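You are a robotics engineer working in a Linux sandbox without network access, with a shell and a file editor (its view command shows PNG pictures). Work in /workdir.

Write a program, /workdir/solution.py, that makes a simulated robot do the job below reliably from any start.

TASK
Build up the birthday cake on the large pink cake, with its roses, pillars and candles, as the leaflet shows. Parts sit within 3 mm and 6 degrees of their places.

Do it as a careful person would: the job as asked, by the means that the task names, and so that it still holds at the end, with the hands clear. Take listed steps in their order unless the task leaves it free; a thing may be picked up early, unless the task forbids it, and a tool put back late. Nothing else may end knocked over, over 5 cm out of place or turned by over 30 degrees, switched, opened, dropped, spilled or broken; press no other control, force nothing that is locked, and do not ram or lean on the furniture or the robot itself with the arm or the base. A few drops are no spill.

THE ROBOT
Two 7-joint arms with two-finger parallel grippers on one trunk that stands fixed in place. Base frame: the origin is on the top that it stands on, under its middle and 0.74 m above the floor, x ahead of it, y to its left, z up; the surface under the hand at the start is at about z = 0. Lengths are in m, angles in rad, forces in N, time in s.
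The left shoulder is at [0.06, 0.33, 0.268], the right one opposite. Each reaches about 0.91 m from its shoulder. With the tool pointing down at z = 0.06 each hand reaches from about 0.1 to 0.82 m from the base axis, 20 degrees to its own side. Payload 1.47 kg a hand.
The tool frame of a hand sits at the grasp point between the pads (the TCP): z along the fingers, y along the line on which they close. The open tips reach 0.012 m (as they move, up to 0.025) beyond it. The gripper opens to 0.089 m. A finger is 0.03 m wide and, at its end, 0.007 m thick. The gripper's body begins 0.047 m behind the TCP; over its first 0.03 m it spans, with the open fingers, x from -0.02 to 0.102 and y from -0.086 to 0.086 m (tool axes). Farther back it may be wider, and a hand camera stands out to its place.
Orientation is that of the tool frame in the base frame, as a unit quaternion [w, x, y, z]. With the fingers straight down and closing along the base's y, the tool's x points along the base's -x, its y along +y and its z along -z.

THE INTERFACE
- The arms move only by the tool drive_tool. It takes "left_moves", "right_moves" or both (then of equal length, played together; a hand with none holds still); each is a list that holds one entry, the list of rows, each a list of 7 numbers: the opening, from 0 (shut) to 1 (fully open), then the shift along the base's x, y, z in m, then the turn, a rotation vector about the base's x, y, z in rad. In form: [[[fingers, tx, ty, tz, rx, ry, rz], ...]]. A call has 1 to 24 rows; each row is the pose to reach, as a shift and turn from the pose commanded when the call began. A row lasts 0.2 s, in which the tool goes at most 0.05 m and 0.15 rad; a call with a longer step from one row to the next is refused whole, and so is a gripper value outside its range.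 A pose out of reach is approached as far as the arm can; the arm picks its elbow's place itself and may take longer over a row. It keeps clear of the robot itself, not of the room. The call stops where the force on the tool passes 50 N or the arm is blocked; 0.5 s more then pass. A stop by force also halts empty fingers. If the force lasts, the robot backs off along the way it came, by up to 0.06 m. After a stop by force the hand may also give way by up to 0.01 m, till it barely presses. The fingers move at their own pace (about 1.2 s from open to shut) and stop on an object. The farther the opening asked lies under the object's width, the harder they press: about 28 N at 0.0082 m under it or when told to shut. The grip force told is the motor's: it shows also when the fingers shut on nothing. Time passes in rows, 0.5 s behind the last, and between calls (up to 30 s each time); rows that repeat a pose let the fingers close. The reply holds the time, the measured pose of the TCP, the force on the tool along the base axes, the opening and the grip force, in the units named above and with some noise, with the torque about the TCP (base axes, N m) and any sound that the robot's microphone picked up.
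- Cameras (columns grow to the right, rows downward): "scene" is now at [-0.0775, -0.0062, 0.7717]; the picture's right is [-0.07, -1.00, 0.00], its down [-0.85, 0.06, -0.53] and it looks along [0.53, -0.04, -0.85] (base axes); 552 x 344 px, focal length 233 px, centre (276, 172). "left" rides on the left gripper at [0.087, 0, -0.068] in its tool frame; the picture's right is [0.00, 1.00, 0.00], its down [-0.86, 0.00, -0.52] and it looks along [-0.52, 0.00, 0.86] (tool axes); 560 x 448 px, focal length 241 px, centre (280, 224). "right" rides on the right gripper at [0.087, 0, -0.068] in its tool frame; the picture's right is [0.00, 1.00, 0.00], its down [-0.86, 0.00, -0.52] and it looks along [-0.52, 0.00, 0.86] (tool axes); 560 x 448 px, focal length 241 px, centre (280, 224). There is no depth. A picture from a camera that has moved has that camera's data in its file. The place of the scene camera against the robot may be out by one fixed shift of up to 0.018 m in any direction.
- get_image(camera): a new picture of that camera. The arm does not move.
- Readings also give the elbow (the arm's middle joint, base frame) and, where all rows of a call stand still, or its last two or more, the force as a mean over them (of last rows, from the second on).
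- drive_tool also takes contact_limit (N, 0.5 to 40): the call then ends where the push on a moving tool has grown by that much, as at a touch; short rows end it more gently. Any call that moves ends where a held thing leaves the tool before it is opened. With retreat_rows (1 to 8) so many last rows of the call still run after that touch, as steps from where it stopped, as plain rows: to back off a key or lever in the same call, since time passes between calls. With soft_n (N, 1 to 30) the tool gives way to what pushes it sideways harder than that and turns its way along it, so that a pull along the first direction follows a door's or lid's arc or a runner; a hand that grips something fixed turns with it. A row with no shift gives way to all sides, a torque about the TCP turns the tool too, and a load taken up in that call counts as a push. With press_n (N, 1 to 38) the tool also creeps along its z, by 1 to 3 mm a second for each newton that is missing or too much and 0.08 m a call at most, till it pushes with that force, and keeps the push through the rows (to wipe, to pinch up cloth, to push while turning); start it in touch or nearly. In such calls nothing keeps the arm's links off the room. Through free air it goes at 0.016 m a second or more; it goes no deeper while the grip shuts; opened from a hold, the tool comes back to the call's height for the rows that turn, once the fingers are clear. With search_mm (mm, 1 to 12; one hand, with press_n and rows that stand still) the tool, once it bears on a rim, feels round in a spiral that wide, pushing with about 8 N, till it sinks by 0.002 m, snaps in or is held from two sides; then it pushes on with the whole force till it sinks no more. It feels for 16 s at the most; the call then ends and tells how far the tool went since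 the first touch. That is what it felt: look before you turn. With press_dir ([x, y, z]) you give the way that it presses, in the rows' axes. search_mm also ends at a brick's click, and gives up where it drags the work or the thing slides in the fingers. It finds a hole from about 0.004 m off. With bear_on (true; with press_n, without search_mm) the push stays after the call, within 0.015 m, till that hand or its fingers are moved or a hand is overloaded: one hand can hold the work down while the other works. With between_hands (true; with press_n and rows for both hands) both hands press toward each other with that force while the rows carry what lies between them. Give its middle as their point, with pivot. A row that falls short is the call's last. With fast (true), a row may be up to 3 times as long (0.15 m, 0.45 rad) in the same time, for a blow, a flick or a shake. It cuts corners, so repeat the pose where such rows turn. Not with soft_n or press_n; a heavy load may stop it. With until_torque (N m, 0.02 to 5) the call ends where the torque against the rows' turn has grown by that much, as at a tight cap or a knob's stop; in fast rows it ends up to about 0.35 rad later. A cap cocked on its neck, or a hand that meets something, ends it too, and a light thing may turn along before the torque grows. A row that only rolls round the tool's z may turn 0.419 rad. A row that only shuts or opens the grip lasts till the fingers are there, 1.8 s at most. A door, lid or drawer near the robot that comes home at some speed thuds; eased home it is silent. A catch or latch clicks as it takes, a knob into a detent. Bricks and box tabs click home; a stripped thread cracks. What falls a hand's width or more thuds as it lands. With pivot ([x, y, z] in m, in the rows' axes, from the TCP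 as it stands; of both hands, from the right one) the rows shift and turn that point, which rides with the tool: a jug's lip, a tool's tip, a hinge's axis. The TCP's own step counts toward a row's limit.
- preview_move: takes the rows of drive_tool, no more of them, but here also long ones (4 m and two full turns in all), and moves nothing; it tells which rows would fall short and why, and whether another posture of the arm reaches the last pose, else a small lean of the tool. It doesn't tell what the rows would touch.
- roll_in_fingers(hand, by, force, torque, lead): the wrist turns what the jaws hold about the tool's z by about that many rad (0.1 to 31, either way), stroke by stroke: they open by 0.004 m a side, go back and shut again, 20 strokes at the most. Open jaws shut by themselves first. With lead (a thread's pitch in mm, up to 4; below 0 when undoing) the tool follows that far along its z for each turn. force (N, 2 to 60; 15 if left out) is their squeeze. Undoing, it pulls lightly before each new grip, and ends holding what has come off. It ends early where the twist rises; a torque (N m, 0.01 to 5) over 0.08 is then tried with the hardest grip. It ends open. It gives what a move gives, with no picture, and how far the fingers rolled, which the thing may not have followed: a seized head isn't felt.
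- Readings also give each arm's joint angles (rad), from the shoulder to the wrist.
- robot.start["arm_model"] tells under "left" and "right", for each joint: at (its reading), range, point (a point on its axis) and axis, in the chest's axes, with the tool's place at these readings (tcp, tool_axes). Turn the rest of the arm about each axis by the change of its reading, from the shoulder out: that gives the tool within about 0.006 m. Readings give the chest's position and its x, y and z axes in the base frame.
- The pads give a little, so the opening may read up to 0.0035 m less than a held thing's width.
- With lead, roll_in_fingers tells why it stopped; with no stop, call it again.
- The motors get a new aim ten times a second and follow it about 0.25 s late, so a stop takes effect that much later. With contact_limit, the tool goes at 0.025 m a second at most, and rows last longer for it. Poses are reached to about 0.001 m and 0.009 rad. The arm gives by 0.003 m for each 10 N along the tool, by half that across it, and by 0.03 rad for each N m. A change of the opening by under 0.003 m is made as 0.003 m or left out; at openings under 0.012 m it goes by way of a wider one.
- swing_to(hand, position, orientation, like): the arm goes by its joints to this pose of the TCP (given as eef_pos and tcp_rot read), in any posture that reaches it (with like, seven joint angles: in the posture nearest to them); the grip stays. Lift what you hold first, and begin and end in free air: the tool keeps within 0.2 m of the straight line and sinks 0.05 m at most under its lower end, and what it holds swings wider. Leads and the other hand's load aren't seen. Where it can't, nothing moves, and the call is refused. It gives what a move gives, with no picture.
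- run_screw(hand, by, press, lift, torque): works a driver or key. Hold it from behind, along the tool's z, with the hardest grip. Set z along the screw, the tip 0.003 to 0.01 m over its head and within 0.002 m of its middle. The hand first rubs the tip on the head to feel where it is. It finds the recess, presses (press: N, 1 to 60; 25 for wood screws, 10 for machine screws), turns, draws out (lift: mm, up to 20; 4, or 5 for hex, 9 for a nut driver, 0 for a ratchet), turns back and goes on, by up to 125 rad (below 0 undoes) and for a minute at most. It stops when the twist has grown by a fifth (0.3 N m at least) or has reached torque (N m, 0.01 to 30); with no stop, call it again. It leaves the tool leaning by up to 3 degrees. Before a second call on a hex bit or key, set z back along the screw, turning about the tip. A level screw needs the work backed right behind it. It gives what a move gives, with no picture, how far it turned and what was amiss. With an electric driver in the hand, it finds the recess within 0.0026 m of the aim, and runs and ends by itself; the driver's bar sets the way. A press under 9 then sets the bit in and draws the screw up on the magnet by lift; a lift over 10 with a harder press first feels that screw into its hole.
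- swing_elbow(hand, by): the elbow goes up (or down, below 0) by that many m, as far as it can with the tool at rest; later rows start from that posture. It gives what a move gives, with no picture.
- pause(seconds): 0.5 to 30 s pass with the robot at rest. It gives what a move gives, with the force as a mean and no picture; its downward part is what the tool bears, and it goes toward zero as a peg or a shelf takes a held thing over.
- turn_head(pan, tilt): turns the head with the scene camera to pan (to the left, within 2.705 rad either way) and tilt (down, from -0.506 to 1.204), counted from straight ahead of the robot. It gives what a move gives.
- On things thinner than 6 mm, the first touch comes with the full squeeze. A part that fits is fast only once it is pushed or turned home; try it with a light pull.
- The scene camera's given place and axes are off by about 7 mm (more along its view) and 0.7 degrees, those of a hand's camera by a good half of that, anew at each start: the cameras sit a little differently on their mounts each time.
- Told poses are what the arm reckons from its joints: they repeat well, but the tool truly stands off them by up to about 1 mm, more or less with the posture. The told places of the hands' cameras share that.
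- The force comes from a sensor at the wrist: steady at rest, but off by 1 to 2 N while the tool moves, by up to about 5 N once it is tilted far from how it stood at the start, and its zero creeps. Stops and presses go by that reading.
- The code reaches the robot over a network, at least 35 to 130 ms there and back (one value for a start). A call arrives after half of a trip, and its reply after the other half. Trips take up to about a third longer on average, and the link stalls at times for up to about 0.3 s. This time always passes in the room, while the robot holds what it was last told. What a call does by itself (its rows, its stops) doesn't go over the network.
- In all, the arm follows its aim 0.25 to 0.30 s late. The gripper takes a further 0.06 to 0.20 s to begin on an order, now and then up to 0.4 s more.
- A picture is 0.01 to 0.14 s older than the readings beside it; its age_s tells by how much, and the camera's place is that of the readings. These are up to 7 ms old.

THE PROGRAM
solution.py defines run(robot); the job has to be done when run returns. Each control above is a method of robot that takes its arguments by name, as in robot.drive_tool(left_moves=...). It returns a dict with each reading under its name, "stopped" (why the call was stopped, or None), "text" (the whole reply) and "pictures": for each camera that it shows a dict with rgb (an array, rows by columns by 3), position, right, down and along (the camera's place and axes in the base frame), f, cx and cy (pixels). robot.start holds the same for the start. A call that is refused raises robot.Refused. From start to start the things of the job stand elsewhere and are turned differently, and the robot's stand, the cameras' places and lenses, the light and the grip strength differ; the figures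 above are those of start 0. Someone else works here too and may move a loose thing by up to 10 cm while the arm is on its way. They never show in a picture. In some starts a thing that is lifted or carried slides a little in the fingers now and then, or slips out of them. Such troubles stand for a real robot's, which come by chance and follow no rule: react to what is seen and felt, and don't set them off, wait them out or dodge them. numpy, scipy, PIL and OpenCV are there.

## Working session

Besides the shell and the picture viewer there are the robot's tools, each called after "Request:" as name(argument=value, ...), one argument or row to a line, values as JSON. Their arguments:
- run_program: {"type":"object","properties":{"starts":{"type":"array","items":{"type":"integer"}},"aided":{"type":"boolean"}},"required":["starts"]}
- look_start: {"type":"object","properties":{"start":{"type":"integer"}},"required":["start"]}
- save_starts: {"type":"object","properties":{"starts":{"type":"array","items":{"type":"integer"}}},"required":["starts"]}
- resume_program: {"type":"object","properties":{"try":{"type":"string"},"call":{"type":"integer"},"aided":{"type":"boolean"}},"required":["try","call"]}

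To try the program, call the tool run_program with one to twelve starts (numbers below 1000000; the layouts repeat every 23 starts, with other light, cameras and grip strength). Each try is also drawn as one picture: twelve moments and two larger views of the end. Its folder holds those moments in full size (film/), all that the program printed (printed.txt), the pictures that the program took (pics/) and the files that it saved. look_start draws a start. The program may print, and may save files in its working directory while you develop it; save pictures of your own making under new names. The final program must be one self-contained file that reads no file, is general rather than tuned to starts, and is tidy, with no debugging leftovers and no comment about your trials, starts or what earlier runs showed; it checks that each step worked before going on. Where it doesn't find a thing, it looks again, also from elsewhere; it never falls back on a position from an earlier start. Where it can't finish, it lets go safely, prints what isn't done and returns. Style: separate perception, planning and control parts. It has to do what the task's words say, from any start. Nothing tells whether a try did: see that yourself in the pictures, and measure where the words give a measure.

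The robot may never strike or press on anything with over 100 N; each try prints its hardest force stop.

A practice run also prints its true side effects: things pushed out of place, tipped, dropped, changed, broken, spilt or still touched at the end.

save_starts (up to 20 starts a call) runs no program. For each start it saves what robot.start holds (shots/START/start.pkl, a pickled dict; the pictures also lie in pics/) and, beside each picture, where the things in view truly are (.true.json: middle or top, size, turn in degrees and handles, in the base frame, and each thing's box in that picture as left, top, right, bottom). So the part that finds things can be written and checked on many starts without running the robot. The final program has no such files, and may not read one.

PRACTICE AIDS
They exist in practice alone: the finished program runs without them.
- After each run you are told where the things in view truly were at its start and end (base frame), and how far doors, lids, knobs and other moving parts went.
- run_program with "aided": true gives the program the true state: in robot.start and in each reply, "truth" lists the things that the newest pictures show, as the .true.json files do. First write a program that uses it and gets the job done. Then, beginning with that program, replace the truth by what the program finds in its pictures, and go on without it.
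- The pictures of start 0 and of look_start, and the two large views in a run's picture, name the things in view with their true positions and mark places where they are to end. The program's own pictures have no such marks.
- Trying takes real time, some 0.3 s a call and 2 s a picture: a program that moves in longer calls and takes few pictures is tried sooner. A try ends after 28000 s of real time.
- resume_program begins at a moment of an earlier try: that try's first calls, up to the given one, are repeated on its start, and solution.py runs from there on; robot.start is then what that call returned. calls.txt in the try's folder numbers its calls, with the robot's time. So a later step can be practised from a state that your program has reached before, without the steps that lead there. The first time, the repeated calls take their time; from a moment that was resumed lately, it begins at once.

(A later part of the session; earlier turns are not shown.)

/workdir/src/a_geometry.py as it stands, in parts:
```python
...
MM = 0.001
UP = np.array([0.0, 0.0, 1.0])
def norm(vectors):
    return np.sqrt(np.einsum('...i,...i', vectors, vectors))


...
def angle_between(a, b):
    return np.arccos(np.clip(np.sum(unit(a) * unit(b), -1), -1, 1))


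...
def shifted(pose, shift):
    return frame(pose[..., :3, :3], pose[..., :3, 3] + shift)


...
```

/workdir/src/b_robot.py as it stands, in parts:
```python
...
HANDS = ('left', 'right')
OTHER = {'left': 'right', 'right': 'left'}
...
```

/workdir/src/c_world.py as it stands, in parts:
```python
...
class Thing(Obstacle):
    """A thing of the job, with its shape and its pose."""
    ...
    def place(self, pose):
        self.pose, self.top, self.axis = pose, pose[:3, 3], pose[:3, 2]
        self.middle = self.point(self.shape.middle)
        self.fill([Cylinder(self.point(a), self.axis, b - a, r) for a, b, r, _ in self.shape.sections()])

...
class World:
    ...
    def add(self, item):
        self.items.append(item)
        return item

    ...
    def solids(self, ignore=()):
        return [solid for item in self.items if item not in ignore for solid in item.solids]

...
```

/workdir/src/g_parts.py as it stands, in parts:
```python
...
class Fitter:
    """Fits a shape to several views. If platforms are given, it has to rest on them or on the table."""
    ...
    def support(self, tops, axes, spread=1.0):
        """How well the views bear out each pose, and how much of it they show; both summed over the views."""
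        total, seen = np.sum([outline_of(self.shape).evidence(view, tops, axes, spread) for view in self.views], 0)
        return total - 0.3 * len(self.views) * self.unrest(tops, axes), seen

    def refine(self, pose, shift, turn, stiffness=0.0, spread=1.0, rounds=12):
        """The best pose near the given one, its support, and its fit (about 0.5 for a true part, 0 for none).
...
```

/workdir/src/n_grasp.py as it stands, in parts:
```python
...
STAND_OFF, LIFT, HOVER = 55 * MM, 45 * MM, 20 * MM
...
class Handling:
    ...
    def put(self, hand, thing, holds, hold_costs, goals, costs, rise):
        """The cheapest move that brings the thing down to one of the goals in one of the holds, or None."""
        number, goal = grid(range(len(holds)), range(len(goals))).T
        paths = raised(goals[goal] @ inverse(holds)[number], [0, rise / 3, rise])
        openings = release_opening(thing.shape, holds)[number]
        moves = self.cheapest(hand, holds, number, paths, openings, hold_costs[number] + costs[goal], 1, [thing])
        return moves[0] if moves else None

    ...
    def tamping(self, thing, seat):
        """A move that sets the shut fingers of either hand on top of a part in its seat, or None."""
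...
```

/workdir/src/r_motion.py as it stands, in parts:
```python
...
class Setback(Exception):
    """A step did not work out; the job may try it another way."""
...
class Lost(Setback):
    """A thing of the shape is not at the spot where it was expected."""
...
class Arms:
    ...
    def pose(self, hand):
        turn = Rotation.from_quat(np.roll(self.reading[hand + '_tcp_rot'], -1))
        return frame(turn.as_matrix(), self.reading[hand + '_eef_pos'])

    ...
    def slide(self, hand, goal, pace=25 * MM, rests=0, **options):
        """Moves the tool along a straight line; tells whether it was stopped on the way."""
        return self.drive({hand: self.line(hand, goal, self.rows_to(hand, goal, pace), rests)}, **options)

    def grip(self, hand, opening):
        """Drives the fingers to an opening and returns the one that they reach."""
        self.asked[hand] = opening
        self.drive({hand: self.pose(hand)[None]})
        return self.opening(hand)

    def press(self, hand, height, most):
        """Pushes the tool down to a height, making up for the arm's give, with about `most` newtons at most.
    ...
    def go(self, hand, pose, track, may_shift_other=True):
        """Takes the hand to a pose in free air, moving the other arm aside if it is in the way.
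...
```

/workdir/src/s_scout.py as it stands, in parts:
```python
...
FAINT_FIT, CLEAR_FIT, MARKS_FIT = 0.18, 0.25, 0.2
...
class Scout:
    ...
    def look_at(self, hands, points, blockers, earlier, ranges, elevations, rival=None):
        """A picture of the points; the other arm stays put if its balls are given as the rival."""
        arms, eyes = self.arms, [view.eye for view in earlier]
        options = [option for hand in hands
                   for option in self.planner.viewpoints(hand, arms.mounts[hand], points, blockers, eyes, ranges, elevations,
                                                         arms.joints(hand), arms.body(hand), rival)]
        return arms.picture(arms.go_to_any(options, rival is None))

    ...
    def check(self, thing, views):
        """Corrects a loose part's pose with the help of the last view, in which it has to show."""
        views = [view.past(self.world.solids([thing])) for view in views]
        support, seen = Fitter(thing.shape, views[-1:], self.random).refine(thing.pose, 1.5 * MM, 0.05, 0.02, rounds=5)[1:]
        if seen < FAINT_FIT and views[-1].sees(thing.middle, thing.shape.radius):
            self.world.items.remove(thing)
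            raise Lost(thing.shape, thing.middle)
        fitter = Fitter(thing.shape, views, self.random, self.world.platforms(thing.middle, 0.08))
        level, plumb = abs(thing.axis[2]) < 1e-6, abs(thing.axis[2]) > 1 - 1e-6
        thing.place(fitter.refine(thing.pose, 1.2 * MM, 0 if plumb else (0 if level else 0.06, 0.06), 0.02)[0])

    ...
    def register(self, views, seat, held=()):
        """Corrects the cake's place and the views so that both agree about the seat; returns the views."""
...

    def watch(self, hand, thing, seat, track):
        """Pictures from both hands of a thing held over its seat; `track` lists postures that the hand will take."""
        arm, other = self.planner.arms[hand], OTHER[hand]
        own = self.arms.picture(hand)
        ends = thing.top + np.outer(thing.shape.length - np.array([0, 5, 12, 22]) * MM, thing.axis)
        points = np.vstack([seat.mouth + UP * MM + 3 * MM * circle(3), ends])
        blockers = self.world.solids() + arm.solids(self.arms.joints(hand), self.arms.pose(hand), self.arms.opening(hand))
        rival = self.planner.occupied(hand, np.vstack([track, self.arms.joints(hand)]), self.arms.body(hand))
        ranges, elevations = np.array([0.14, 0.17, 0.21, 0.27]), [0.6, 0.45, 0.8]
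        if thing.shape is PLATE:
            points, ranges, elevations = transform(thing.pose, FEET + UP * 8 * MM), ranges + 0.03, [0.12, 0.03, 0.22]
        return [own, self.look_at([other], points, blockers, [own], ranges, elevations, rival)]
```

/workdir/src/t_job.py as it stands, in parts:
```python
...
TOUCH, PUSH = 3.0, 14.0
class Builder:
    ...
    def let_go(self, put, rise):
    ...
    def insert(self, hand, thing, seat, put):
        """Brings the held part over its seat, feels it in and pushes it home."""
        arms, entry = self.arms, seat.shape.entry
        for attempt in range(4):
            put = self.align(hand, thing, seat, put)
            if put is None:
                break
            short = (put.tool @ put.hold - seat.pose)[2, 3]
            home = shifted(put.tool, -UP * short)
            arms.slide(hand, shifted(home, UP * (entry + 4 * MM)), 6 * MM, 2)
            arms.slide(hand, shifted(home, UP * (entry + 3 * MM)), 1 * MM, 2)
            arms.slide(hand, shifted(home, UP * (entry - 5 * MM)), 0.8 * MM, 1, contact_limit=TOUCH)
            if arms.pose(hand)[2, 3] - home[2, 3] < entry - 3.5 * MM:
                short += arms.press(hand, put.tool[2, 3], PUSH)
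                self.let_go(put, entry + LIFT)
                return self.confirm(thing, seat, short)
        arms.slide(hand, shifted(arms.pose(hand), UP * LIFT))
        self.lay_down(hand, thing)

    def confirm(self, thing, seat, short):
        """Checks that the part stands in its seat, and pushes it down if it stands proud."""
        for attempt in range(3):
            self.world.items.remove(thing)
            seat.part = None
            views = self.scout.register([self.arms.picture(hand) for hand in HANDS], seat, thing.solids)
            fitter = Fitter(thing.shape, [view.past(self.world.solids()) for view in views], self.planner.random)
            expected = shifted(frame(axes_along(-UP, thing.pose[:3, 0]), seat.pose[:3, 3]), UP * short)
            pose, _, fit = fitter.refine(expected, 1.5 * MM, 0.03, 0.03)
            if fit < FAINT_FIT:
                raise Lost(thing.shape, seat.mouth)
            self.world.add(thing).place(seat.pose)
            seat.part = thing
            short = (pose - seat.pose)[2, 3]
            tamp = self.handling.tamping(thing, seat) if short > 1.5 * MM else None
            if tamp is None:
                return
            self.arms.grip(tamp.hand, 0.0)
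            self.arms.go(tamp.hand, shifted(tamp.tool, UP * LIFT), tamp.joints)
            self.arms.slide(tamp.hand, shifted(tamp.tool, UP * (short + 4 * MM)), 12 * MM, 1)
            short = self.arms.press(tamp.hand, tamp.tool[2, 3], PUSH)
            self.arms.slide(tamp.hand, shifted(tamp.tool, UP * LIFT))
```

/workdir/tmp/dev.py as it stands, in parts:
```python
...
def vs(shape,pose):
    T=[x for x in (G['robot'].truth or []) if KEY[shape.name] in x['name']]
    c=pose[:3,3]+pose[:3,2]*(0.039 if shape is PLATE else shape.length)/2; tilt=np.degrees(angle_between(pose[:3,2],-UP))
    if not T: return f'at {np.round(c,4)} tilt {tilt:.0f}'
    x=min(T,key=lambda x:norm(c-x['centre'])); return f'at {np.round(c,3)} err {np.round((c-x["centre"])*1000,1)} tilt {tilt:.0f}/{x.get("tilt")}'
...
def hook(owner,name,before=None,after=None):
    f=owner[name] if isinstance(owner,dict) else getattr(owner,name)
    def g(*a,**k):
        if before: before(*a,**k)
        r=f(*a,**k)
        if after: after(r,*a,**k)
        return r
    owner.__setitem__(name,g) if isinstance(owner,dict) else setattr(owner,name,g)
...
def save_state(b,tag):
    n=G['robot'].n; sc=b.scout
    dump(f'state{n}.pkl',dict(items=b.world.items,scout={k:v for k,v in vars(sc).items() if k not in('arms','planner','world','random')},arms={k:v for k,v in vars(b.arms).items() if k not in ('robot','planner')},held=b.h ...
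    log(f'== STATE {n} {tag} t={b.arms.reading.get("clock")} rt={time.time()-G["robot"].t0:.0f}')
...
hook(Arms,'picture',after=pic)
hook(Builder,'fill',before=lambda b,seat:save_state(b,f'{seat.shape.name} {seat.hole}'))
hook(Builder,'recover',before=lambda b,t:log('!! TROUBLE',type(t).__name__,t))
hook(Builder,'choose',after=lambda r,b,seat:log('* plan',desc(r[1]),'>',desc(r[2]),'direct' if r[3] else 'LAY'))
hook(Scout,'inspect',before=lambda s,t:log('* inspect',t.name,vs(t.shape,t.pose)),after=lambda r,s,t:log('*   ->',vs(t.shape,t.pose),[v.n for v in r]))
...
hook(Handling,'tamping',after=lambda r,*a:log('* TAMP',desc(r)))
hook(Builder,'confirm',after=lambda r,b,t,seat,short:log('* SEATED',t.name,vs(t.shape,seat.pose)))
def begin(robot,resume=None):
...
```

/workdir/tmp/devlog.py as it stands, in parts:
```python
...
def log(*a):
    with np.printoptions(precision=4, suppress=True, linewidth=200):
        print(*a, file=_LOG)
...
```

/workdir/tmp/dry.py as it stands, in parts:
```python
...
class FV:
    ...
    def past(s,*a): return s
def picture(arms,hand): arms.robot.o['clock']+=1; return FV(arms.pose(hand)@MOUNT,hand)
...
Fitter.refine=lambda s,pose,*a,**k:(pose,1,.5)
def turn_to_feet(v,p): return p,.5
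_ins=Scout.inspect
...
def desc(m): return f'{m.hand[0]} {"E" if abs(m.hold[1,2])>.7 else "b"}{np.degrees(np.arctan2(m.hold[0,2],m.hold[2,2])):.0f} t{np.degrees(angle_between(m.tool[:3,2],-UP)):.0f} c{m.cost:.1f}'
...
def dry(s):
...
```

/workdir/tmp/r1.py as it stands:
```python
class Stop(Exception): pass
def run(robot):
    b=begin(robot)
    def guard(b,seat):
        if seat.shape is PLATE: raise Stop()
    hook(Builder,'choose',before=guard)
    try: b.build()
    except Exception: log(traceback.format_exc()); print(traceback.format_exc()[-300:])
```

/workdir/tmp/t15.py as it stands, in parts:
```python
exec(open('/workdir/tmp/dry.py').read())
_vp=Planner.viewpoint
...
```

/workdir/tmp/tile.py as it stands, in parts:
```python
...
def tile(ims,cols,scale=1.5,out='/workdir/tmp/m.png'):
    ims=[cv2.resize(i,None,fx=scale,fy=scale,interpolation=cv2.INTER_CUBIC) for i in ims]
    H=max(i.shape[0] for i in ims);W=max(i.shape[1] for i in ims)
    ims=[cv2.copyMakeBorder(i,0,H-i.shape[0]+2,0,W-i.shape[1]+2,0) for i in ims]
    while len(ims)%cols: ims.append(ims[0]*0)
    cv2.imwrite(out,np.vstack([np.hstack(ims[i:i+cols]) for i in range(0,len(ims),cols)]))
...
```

```bash
cd /workdir; python3 - <<'EOF'
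p='src/h_marks.py'; s=open(p).read()
s=s.replace('''def turn_to_feet(''','''def height_over_seat(views, seat):
    """How far a part that stands in a seat is from home, and the fit."""
    heights = np.arange(-3 * MM, seat.shape.entry, 0.25 * MM)
    tops = seat.pose[:3, 3] + np.outer(heights, UP)
    total, seen = Fitter(seat.shape, views, None).support(tops, np.tile(-UP, (len(tops), 1)))
    fits = ndimage.gaussian_filter1d(total / (seen + 0.25), 1.5)
    return heights[fits.argmax()], fits.max()


def turn_to_feet(''')
open(p,'w').write(s)

p='src/s_scout.py'; s=open(p).read()
s=s.replace('''        support, seen = Fitter(thing.shape, views[-1:], self.random).refine(thing.pose, 1.5 * MM, 0.05, 0.02, rounds=5)[1:]
        if seen < FAINT_FIT and''','''        fit = Fitter(thing.shape, views[-1:], self.random).refine(thing.pose, 1.5 * MM, 0.05, 0.02, rounds=5)[2]
        if fit < FAINT_FIT and''')
s=s.replace('''    def watch(self''','''    def gauge(self, seat, hand):
        """How far the part that the hand has just left in the seat is from home."""
        other = OTHER[hand]
        views = [self.arms.picture(hand)]
        camera = self.arms.pose(other) @ self.arms.mounts[other]
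        if norm(seat.mouth - camera[:3, 3]) < 0.3 and angle_between(seat.mouth - camera[:3, 3], camera[:3, 2]) < 0.7:
            views.append(self.arms.picture(other))
        part = Thing(seat.shape, seat.pose)
        for _ in range(2):
            views = self.register(views, seat, part.solids)
            height, fit = height_over_seat([view.past(self.world.solids()) for view in views], seat)
            if fit > FAINT_FIT:
                return height
            views = [self.look_at(HANDS, part.top[None] + UP * MM, self.world.solids(), views, [0.16, 0.2, 0.25], [0.6, 0.8])]
        raise Lost(seat.shape, seat.mouth)

    def watch(self''')
open(p,'w').write(s)

p='src/t_job.py'; s=open(p).read()
a=s.index("    def confirm(")
s=s[:a]+'''    def confirm(self, hand, thing, seat):
        """Checks that the part stands in its seat, and pushes it down while it stands proud."""
        for _ in range(3):
            self.world.items.remove(thing)
            height = self.scout.gauge(seat, hand)
            self.world.add(thing).place(shifted(seat.pose, UP * max(height, 0)))
            if height < 1.5 * MM:
                seat.part = thing
                return thing.place(seat.pose)
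            tamp = self.handling.tamping(thing, seat)
            if tamp is None:
                break
            hand = tamp.hand
            self.arms.grip(hand, 0.0)
            self.arms.go(hand, shifted(tamp.tool, UP * LIFT), tamp.joints)
            self.arms.slide(hand, shifted(tamp.tool, UP * (height + 3 * MM)), 12 * MM, 1)
            self.arms.press(hand, tamp.tool[2, 3], PUSH)
            self.arms.slide(hand, shifted(tamp.tool, UP * LIFT))
        raise Setback(f'a {thing.name} does not go home')


'''
s=s.replace('''                short += arms.press(hand, put.tool[2, 3], PUSH)
                self.let_go(put, entry + LIFT)
                return self.confirm(thing, seat, short)
''','''                arms.press(hand, put.tool[2, 3], PUSH)
                self.let_go(put, entry + LIFT)
                return self.confirm(hand, thing, seat)
''')
s=s.replace('''            short = (put.tool @ put.hold - seat.pose)[2, 3]
            home = shifted(put.tool, -UP * short)
''','''            home = shifted(put.tool, -UP * (put.tool @ put.hold - seat.pose)[2, 3])
''')
open(p,'w').write(s)

p='tmp/dev.py'; s=open(p).read()
s=s.replace("hook(Builder,'fill',before=lambda b,seat:save_state(b,f'{seat.shape.name} {seat.hole}'))","hook(Builder,'advance',before=lambda b,seats:save_state(b,f'{seats[0].shape.name} {len(seats)}'))")
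s=s.replace("log('* plan',desc(r[1]),'>',desc(r[2]),'direct' if r[3] else 'LAY')","log('* plan',r[0].name,desc(r[1]),'>',desc(r[2]))")
s=s.replace("hook(Builder,'confirm',after=lambda r,b,t,seat,short:log('* SEATED',t.name,vs(t.shape,seat.pose)))","hook(Builder,'confirm',after=lambda r,b,h,t,seat:log('* SEATED',t.name,vs(t.shape,seat.pose)))\nhook(globals(),'height_over_seat',after=lambda r,*a:log('* height',round(r[0]*1000,1),round(r[1],2)))")
open(p,'w').write(s)
p='tmp/dry.py'; s=open(p).read()
s=s.replace("def turn_to_feet(v,p)","def height_over_seat(v,seat): return 0,.5\ndef turn_to_feet(v,p)")
open(p,'w').write(s)
EOF
sed -i 's/if seat.shape is PLATE: raise/if seat[0].shape is SMALL_CAKE: raise/' tmp/r1.py; bash tmp/build.sh tmp/devlog.py tmp/dev.py tmp/r1.py; export OMP_NUM_THREADS=1; python3 tmp/dry.py 3
```

```text
2251 solution.py
3 cpu 34s t=950 n=407 
```

Request:
run_program(
  starts=[0,3,4,19],
  aided=true,
)

```text
start 0: the program ran to its end; ended at 403 s after 269 calls; force stops 0; side effects: cake rose pin is still touched; picture: runs/013_start0/film.png
truly, at the start (base frame, m): large pink cake middle [0.456, -0.016, 0.049], turned 134.0 degrees; spiked cake pillar middle [0.681, -0.339, 0.021], turned 29.0 degrees; spiked cake pillar middle [0.679, -0.394, 0.036], turned 171.0 degrees; spiked cake pillar middle [0.6, -0.216, 0.021], turned -135.0 degrees; spiked cake pillar middle [0.489, -0.196, 0.021], turned -62.0 degrees; red sugar rose middle [0.602, 0.039, 0.029], turned -90.0 degrees; yellow sugar rose middle [0.756, -0.119, 0.029], turned -81.0 degrees; red sugar rose middle [0.691, -0.298, 0.029], turned -112.0 degrees; yellow sugar rose middle [0.753, -0.299, 0.029], turned -87.0 degrees; red sugar rose middle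 [0.42, -0.187, 0.029], turned -119.0 degrees; yellow sugar rose middle [0.82, -0.173, 0.019], turned 124.0 degrees; separator plate middle [0.662, -0.074, 0.03], turned 43.0 degrees; small white cake middle [0.213, 0.153, 0.066], turned 134.0 degrees; gold candle holder middle [0.575, 0.068, 0.027], turned 122.0 degrees; blue twist candle middle [0.392, 0.219, 0.039], turned 134.0 degrees; gold candle holder middle [0.264, -0.017, 0.027], turned -87.0 degrees
truly, at the end (base frame, m): large pink cake middle [0.456, -0.016, 0.049], turned 134.0 degrees; spiked cake pillar middle [0.681, -0.339, 0.021], turned 29.0 degrees; spiked cake pillar middle [0.679, -0.394, 0.036], turned 171.0 degrees; spiked cake pillar middle [0.6, -0.216, 0.021], turned -135.0 degrees; spiked cake pillar middle [0.489, -0.196, 0.021], turned -62.0 degrees; red sugar rose middle [0.529, 0.001, 0.086], turned -77.0 degrees; yellow sugar rose middle [0.756, -0.119, 0.029], turned -81.0 degrees; red sugar rose middle [0.405, 0.038, 0.086], turned -127.0 degrees; yellow sugar rose middle [0.753, -0.299, 0.029], turned -87.0 degrees; red sugar rose middle [0.435, -0.088, 0.086], turned 122.0 degrees; yellow sugar rose middle [0.511, -0.073, 0.171], turned 112.0 degrees; separator plate middle [0.662, -0.074, 0.03], turned 43.0 degrees; small white cake middle [0.213, 0.153, 0.066], turned 134.0 degrees; gold candle holder middle [0.575, 0.068, 0.027], turned 122.0 degrees; slate grey cake board middle [0.456, -0.016, 0.023], turned 134.0 degrees; cake leaflet middle [0.431, -0.47, 0.133], turned 144.0 degrees
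y", line 2200, in g
    r=f(*a,**k)
  File "solution.py", line 2003, in advance
    self.lay_down(hand, thing)
    ~~~~~~~~~~~~~^^^^^^^^^^^^^
  File "solution.py", line 2086, in lay_down
    raise Setback(f'no place to lay down a {thing.name}')
<run_path>.Setback: no place to lay down a yellow rose

start 3: the program ran to its end; ended at 774 s after 539 calls; force stops 0; side effects: cake pillar pin is still touched; picture: runs/013_start3/film.png
truly, at the start (base frame, m): large pink cake middle [0.463, -0.032, 0.049], turned 135.0 degrees; spiked cake pillar middle [0.429, -0.236, 0.014], turned -23.0 degrees; spiked cake pillar middle [0.404, -0.177, 0.019], turned 152.0 degrees; spiked cake pillar middle [0.569, -0.234, 0.021], turned 46.0 degrees; spiked cake pillar middle [0.578, -0.368, 0.036], turned -131.0 degrees; red sugar rose middle [0.679, -0.401, 0.029], turned -12.0 degrees; yellow sugar rose middle [0.82, -0.166, 0.019], turned -25.0 degrees; red sugar rose middle [0.761, -0.314, 0.029], turned -71.0 degrees; yellow sugar rose middle [0.632, -0.3, 0.029], turned 85.0 degrees; red sugar rose middle [0.648, -0.007, 0.029], turned 141.0 degrees; yellow sugar rose middle [0.689, -0.061, 0.029], turned -42.0 degrees; separator plate middle [0.598, -0.166, 0.03], turned 135.0 degrees; small white cake middle [0.216, 0.131, 0.066], turned 135.0 degrees; gold candle holder middle [0.487, 0.142, 0.027], turned 162.0 degrees; blue twist candle middle [0.392, 0.202, 0.039], turned 135.0 degrees; gold candle holder middle [0.18, 0.026, 0.017], turned 130.0 degrees
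truly, at the end (base frame, m): large pink cake middle [0.462, -0.031, 0.044], turned 135.0 degrees; spiked cake pillar middle [0.428, -0.236, 0.014], turned -24.0 degrees; spiked cake pillar middle [0.508, -0.038, 0.144], turned -51.0 degrees; spiked cake pillar middle [0.502, -0.027, 0.093], turned 95.0 degrees; spiked cake pillar middle [0.578, -0.368, 0.036], turned -131.0 degrees; red sugar rose middle [0.409, 0.022, 0.076], turned 54.0 degrees; yellow sugar rose middle [0.481, 0.041, 0.076], turned 90.0 degrees; red sugar rose middle [0.443, -0.104, 0.076], turned -30.0 degrees; yellow sugar rose middle [0.39, -0.051, 0.076], turned 24.0 degrees; red sugar rose middle [0.535, -0.011, 0.076], turned 86.0 degrees; yellow sugar rose middle [0.516, -0.084, 0.076], turned 0.0 degrees; separator plate middle [0.598, -0.166, 0.03], turned 135.0 degrees; small white cake middle [0.216, 0.131, 0.066], turned 135.0 degrees; gold candle holder middle [0.487, 0.142, 0.027], turned 162.0 degrees; blue twist candle middle [0.392, 0.202, 0.039], turned 135.0 degrees; gold candle holder middle [0.18, 0.026, 0.017], turned 130.0 degrees
.align(hand, thing, seat, put)
  File "solution.py", line 2104, in align
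    views = self.scout.register(self.scout.watch(hand, thing, seat, put.joints), seat, thing.solids)
  File "solution.py", line 1907, in register
    raise Lost(BIG_CAKE, self.cake.top)
<run_path>.Lost: a large cake is missing

start 4: the program ran to its end; ended at 643 s after 441 calls; force stops 0; side effects: cake rose pin is still touched; picture: runs/013_start4/film.png
truly, at the start (base frame, m): large pink cake middle [0.425, 0.157, 0.049], turned -90.0 degrees; spiked cake pillar middle [0.33, -0.004, 0.011], turned 177.0 degrees; spiked cake pillar middle [0.445, -0.194, 0.021], turned -35.0 degrees; spiked cake pillar middle [0.368, -0.047, 0.046], turned 27.0 degrees; spiked cake pillar middle [0.607, -0.28, 0.036], turned 52.0 degrees; red sugar rose middle [0.604, 0.022, 0.029], turned -162.0 degrees; yellow sugar rose middle [0.488, -0.168, 0.029], turned -160.0 degrees; red sugar rose middle [0.443, -0.262, 0.029], turned -82.0 degrees; yellow sugar rose middle [0.591, -0.066, 0.021], turned -115.0 degrees; red sugar rose middle [0.557, -0.276, 0.019], turned 152.0 degrees; yellow sugar rose middle [0.646, 0.147, 0.029], turned 5.0 degrees; separator plate middle [0.505, -0.04, 0.03], turned 90.0 degrees; small white cake middle [0.445, 0.44, 0.066], turned 90.0 degrees; gold candle holder middle [0.646, 0.22, 0.027], turned 166.0 degrees; blue twist candle middle [0.62, 0.365, 0.039], turned 90.0 degrees; gold candle holder middle [0.573, 0.293, 0.027], turned 15.0 degrees
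truly, at the end (base frame, m): large pink cake middle [0.425, 0.157, 0.049], turned -90.0 degrees; spiked cake pillar middle [0.33, -0.004, 0.011], turned 177.0 degrees; spiked cake pillar middle [0.445, -0.194, 0.021], turned -35.0 degrees; spiked cake pillar middle [0.368, -0.047, 0.046], turned 27.0 degrees; spiked cake pillar middle [0.607, -0.28, 0.036], turned 52.0 degrees; red sugar rose middle [0.426, 0.082, 0.086], turned 156.0 degrees; yellow sugar rose middle [0.361, 0.119, 0.125], turned -57.0 degrees; separator plate middle [0.505, -0.04, 0.03], turned 90.0 degrees; small white cake middle [0.445, 0.44, 0.066], turned 90.0 degrees; slate grey cake board middle [0.505, 0.15, 0.023], turned 90.0 degrees; cake leaflet middle [0.187, -0.058, 0.133], turned 91.0 degrees
  File "solution.py", line 1739, in look_at
    return arms.picture(arms.go_to_any(options, rival is None))
                        ~~~~~~~~~~~~~~^^^^^^^^^^^^^^^^^^^^^^^^
  File "solution.py", line 1712, in go_to_any
    raise NoWay('no free way for an arm')
<run_path>.NoWay: no free way for an arm

start 19: the program ran to its end; ended at 398 s after 276 calls; force stops 0; side effects: cake rose pin is still touched; picture: runs/013_start19/film.png
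truly, at the start (base frame, m): large pink cake middle [0.497, 0.161, 0.049], turned 88.0 degrees; spiked cake pillar middle [0.469, -0.227, 0.022], turned 110.0 degrees; spiked cake pillar middle [0.408, -0.285, 0.011], turned 104.0 degrees; spiked cake pillar middle [0.43, -0.153, 0.021], turned -63.0 degrees; spiked cake pillar middle [0.493, -0.157, 0.021], turned -170.0 degrees; red sugar rose middle [0.286, -0.171, 0.011], turned 93.0 degrees; yellow sugar rose middle [0.513, -0.207, 0.028], turned -137.0 degrees; red sugar rose middle [0.656, 0.156, 0.019], turned -120.0 degrees; yellow sugar rose middle [0.613, -0.073, 0.029], turned 174.0 degrees; red sugar rose middle [0.403, 0.002, 0.029], turned 113.0 degrees; yellow sugar rose middle [0.622, -0.181, 0.029], turned -63.0 degrees; separator plate middle [0.491, -0.029, 0.03], turned 88.0 degrees; small white cake middle [0.448, 0.452, 0.066], turned 88.0 degrees; gold candle holder middle [0.459, 0.339, 0.027], turned -143.0 degrees; blue twist candle middle [0.62, 0.371, 0.039], turned 88.0 degrees; gold candle holder middle [0.664, 0.423, 0.017], turned 51.0 degrees
truly, at the end (base frame, m): large pink cake middle [0.497, 0.16, 0.049], turned 88.0 degrees; spiked cake pillar middle [0.471, -0.231, 0.021], turned 109.0 degrees; spiked cake pillar middle [0.408, -0.285, 0.011], turned 104.0 degrees; spiked cake pillar middle [0.43, -0.153, 0.021], turned -63.0 degrees; red sugar rose middle [0.561, 0.121, 0.086], turned -94.0 degrees; yellow sugar rose middle [0.563, 0.196, 0.086], turned -76.0 degrees; red sugar rose middle [0.5, 0.236, 0.086], turned -163.0 degrees; yellow sugar rose middle [0.433, 0.2, 0.171], turned -105.0 degrees; red sugar rose middle [0.432, 0.126, 0.086], turned -49.0 degrees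; yellow sugar rose middle [0.495, 0.086, 0.086], turned 33.0 degrees; separator plate middle [0.491, -0.029, 0.03], turned 88.0 degrees; small white cake middle [0.448, 0.452, 0.066], turned 88.0 degrees; gold candle holder middle [0.459, 0.339, 0.027], turned -143.0 degrees; slate grey cake board middle [0.497, 0.161, 0.023], turned 88.0 degrees; cake leaflet middle [0.182, -0.005, 0.133], turned 88.0 degrees
y", line 2200, in g
    r=f(*a,**k)
  File "solution.py", line 2003, in advance
    self.lay_down(hand, thing)
    ~~~~~~~~~~~~~^^^^^^^^^^^^^
  File "solution.py", line 2086, in lay_down
    raise Setback(f'no place to lay down a {thing.name}')
<run_path>.Setback: no place to lay down a yellow rose
```

```bash
cd /workdir; for s in 0 19; do echo "=== $s"; grep -v "^   #" runs/013_start$s/log.txt | grep -v -E "inspect|found|check|   ->|^  |offset" | cut -c1-130 | tail -n +3 | awk '/STATE/{st=$0; next} {if(st){print st; st=""} print}' | tail -n 34 | head -n 26; done
```

```text
=== 0
* SEATED red rose at [0.405 0.038 0.086] err [ 0.  -0.2 -0.4] tilt 0/0
== STATE 167 yellow rose 3 t=266.4 rt=439
* plan yellow rose r b-20 t20 w36 c0.6 > r b-20 t20 w30 c1.9
* held at [ 0.507 -0.068  0.127] err [-1.2  3.2  2.2] tilt 28/0 fit 0.51 moved [ 3.  -4.1 -0. ] 28.0
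* held at [ 0.51  -0.075  0.125] err [-0.4 -0.5  0.5] tilt 26/28 fit 0.44 moved [-1.2  3.4 -2. ] 26.2
* held at [ 0.505 -0.067  0.127] err [-2.7  3.1  1.9] tilt 32/6 fit 0.47 moved [ 3.1 -3.8 -0.9] 32.0
* held at [ 0.506 -0.066  0.127] err [0.1 0.3 1.1] tilt 37/35 fit 0.52 moved [-0.6 -5.5 -2.2] 37.0
* held at [ 0.509 -0.07   0.126] err [ 1.1  1.2 -0.4] tilt 12/8 fit 0.51 moved [ 0.3 -2.5 -0.7] 11.6
* held at [ 0.507 -0.069  0.126] err [0.3 3.9 0.5] tilt 10/17 fit 0.48 moved [ 0.9 -1.4  0.1] 10.5
* held at [ 0.509 -0.072  0.126] err [1.4 3.1 0. ] tilt 5/24 fit 0.40 moved [0.2 0.4 0.8] 5.0
* held at [ 0.509 -0.07   0.124] err [ 1.1  3.9 -0.8] tilt 4/21 fit 0.48 moved [ 0.5 -0.5 -0.9] 4.2
* held at [ 0.508 -0.071  0.126] err [1.5 2.7 0.2] tilt 4/24 fit 0.40 moved [-1.1  0.7  0.5] 3.6
!! TROUBLE Setback no place to lay down a yellow rose
== STATE 260 yellow rose 3 t=390.6 rt=656
* held at [ 0.511 -0.071  0.129] err [-0.3  2.1  3.3] tilt 11/22 fit 0.46 moved [-1.2 -0.2  2.6] 11.2
!! TROUBLE Setback no place to lay down a yellow rose
== STATE 269 yellow rose 3 t=403.3 rt=674
!! TROUBLE Setback no place to lay down a yellow rose
== STATE 269 yellow rose 3 t=403.3 rt=674
!! TROUBLE Setback no place to lay down a yellow rose
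== STATE 269 yellow rose 3 t=403.3 rt=674
!! TROUBLE Setback no place to lay down a yellow rose
== STATE 269 yellow rose 3 t=403.3 rt=674
!! TROUBLE Setback no place to lay down a yellow rose
== STATE 269 yellow rose 3 t=403.3 rt=674
!! TROUBLE Setback no place to lay down a yellow rose
=== 19
* held at [0.494 0.084 0.125] err [-0.4 -0.7  0.4] tilt 2/0 fit 0.37 moved [-0.6 -1.1  0.2] 2.4
* pressed, short 0.3
* height 0.5 0.67
* SEATED yellow rose at [0.494 0.085 0.086] err [-0.7 -0.7 -0.5] tilt 0/0
== STATE 213 red rose 2 t=311.6 rt=510
* plan red rose l b10 t10 w36 c0.6 > l b10 t10 w30 c1.5
* held at [0.43  0.123 0.126] err [ 0.1 -0.3  0.8] tilt 2/0 fit 0.55 moved [-0.3 -2.   0.2] 1.5
* pressed, short -0.1
* height 1.0 0.69
* SEATED red rose at [0.431 0.125 0.086] err [-0.9 -1.1 -0.5] tilt 0/0
== STATE 249 yellow rose 1 t=363.7 rt=601
* plan yellow rose l b0 t0 w36 c0.5 > l b0 t0 w30 c1.4
* held at [0.439 0.195 0.129] err [ 5.6 -3.5  3.1] tilt 57/0 fit 0.45 moved [-7.9  4.1 -5.3] 56.7
!! TROUBLE Setback no place to lay down a yellow rose
== STATE 276 yellow rose 1 t=398.1 rt=654
!! TROUBLE Setback no place to lay down a yellow rose
== STATE 276 yellow rose 1 t=398.1 rt=654
!! TROUBLE Setback no place to lay down a yellow rose
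== STATE 276 yellow rose 1 t=398.1 rt=654
!! TROUBLE Setback no place to lay down a yellow rose
== STATE 276 yellow rose 1 t=398.1 rt=654
!! TROUBLE Setback no place to lay down a yellow rose
== STATE 276 yellow rose 1 t=398.1 rt=654
!! TROUBLE Setback no place to lay down a yellow rose
== STATE 276 yellow rose 1 t=398.1 rt=654
!! TROUBLE Setback no place to lay down a yellow rose
```

```bash
cd /workdir; for s in 3 4; do echo "=== $s"; grep -v "^   #" runs/013_start$s/log.txt | grep -E "plan|TROUBLE|SEATED|held|TAMP|height" | cut -c1-120 | uniq -c | head -n 48; done
```

```text
=== 3
      1 * plan red rose l b0 t0 w36 c0.3 > l b0 t0 w30 c1.4
      1 * held at [ 0.535 -0.013  0.125] err [ 0.3 -0.9  0.4] tilt 2/0 fit 0.58 moved [-0.4 -1.2  0.1] 2.2
      1 * height 0.3 0.72
      1 * SEATED red rose at [ 0.535 -0.012  0.086] err [-1.  -0.3 -0.5] tilt 0/0
      1 * plan red rose r b0 t0 w36 c0.3 > r b0 t0 w30 c1.4
      1 * held at [ 0.442 -0.103  0.126] err [-0.6  0.1  1.4] tilt 5/0 fit 0.50 moved [-0.7  1.9  0.6] 5.6
      1 * held at [ 0.445 -0.103  0.126] err [-0.2  0.7  0.6] tilt 5/6 fit 0.47 moved [ 0.  -0.8 -0.4] 5.4
      1 * held at [ 0.443 -0.105  0.126] err [-0.5 -0.3  0.7] tilt 6/2 fit 0.52 moved [ 0.   0.7 -0. ] 6.0
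      1 * held at [ 0.444 -0.103  0.126] err [-0.7  0.3  1. ] tilt 4/6 fit 0.47 moved [ 0.2 -0.4  0.3] 4.1
      1 * height 1.0 0.74
      1 * SEATED red rose at [ 0.444 -0.104  0.086] err [ 0.   1.4 -0.5] tilt 0/0
      1 * plan red rose r b0 t0 w36 c0.5 > r b0 t0 w30 c1.6
      1 * held at [0.411 0.022 0.125] err [0.1 0.4 0.1] tilt 0/0 fit 0.53 moved [ 0.6  0.5 -0.2] 0.3
      1 * height 0.0 0.69
      1 * SEATED red rose at [0.41  0.021 0.086] err [-0.1  0.1 -0.5] tilt 0/0
      1 * plan yellow rose r b0 t0 w36 c0.3 > r b0 t0 w30 c1.4
      1 * held at [ 0.516 -0.087  0.124] err [ 0.3 -0.7 -0.3] tilt 5/0 fit 0.26 moved [ 0.1 -3.  -0.8] 5.1
      1 * held at [ 0.516 -0.085  0.125] err [ 0.3 -1.2 -0.6] tilt 0/5 fit 0.30 moved [-0.1 -0.4 -0.2] 0.2
      1 * height 0.3 0.57
      1 * SEATED yellow rose at [ 0.516 -0.085  0.086] err [-0.   0.2 -0.5] tilt 0/0
      1 * plan yellow rose r b-20 t20 w36 c0.6 > r b-20 t20 w30 c1.8
      1 * held at [0.482 0.04  0.127] err [ 0.3 -0.8  0.8] tilt 1/0 fit 0.44 moved [ 0.2 -0.2  0.4] 1.4
      1 * height 0.5 0.54
      1 * SEATED yellow rose at [0.483 0.041 0.086] err [ 0.1 -0.2 -0.5] tilt 0/0
      1 * plan yellow rose r b0 t0 w36 c0.5 > r b0 t0 w30 c1.5
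      1 * held at [ 0.392 -0.051  0.125] err [-0.   0.8  0.7] tilt 2/0 fit 0.43 moved [ 0.6  1.2 -0. ] 1.8
      1 * height 0.3 0.64
      1 * SEATED yellow rose at [ 0.39  -0.051  0.086] err [-0.5  0.  -0.5] tilt 0/0
      1 * plan pillar r b-60 t32 w24 c4.0 > r b-60 t60 w32 c4.7
      1 * held at [ 0.503 -0.031  0.143] err [ 0.2 -0.6  0.5] tilt 1/1 fit 0.23 moved [-0.3  0.3  1. ] 0.7
      1 * height 0.5 0.01
      1 * height 1.0 0.06
      2 !! TROUBLE Lost a pillar is missing
      1 * plan pillar l b80 t9 w38 c3.4 > l b80 t80 w32 c3.7
      2 !! TROUBLE Lost a large cake is missing
      1 * held at [ 0.502 -0.041  0.147] err [-0.3  0.4 -0.1] tilt 16/14 fit 0.13 moved [-1.4  1.7 -0.1] 15.4
      5 !! TROUBLE Lost a large cake is missing
=== 4
      1 * plan yellow rose r b-130 t50 w21 c1.5 > None
      1 * plan yellow rose l b-90 t0 w36 c1.9 > l b-90 t90 w30 c4.6
      1 * held at [0.49  0.12  0.125] err [-0.8  0.2  0.4] tilt 1/1 fit 0.44 moved [ 0.6  1.  -0.4] 1.3
      1 * height 0.3 0.62
      1 * SEATED yellow rose at [0.49  0.119 0.085] err [-0.1  0.5 -0.7] tilt 0/0
      1 * plan yellow rose l b90 t0 w36 c1.0 > None
      1 * plan red rose r b20 t20 w36 c0.7 > r b20 t20 w30 c2.0
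      1 * held at [0.489 0.195 0.125] err [ 0.3  0.2 -0.1] tilt 0/0 fit 0.58 moved [ 0.3 -0.2 -0.2] 0.5
      1 * height 0.5 0.67
      1 * SEATED red rose at [0.49  0.195 0.085] err [ 0.2 -0.3 -0.7] tilt 0/0
      1 * plan red rose l b0 t0 w36 c0.3 > l b0 t0 w30 c1.4
      1 * held at [0.426 0.082 0.124] err [ 0.3  0.3 -0.6] tilt 2/0 fit 0.56 moved [ 0.4  0.7 -0.4] 1.3
      1 * height 0.5 0.76
      1 * SEATED red rose at [0.425 0.082 0.085] err [-0.8  0.1 -0.7] tilt 0/0
      1 * plan yellow rose l b0 t0 w36 c0.3 > l b0 t0 w30 c1.4
      1 * held at [0.425 0.232 0.126] err [-0.   0.1  0.5] tilt 2/0 fit 0.45 moved [ 1.  -0.2 -0.2] 2.0
      1 * height 1.3 0.49
      1 * SEATED yellow rose at [0.424 0.232 0.085] err [ 0.5 -0.1 -0.7] tilt 0/0
      1 * plan red rose l b-20 t20 w36 c1.0 > l b-20 t20 w30 c2.2
      1 * held at [0.359 0.195 0.125] err [-0.4  0.1  0.5] tilt 2/0 fit 0.52 moved [-1.2  0.7  0.4] 1.6
      1 * height 0.3 0.69
      1 * SEATED red rose at [0.36  0.194 0.085] err [ 0.   0.4 -0.7] tilt 0/0
      1 * plan yellow rose l b-90 t0 w36 c1.2 > None
      1 * plan yellow rose l b-90 t0 w36 c1.0 > None
      1 * plan yellow rose l b-90 t0 w36 c0.8 > None
      1 * plan yellow rose l b-90 t0 w36 c1.1 > None
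      1 * plan yellow rose l b-90 t22 w21 c0.6 > None
      1 !! TROUBLE Setback the fingers missed a yellow rose
      1 * plan yellow rose l b-90 t0 w36 c0.7 > None
      1 * plan yellow rose l b80 t10 w27 c3.2 > l b80 t80 w30 c4.2
      3 !! TROUBLE NoWay no free way for an arm
```

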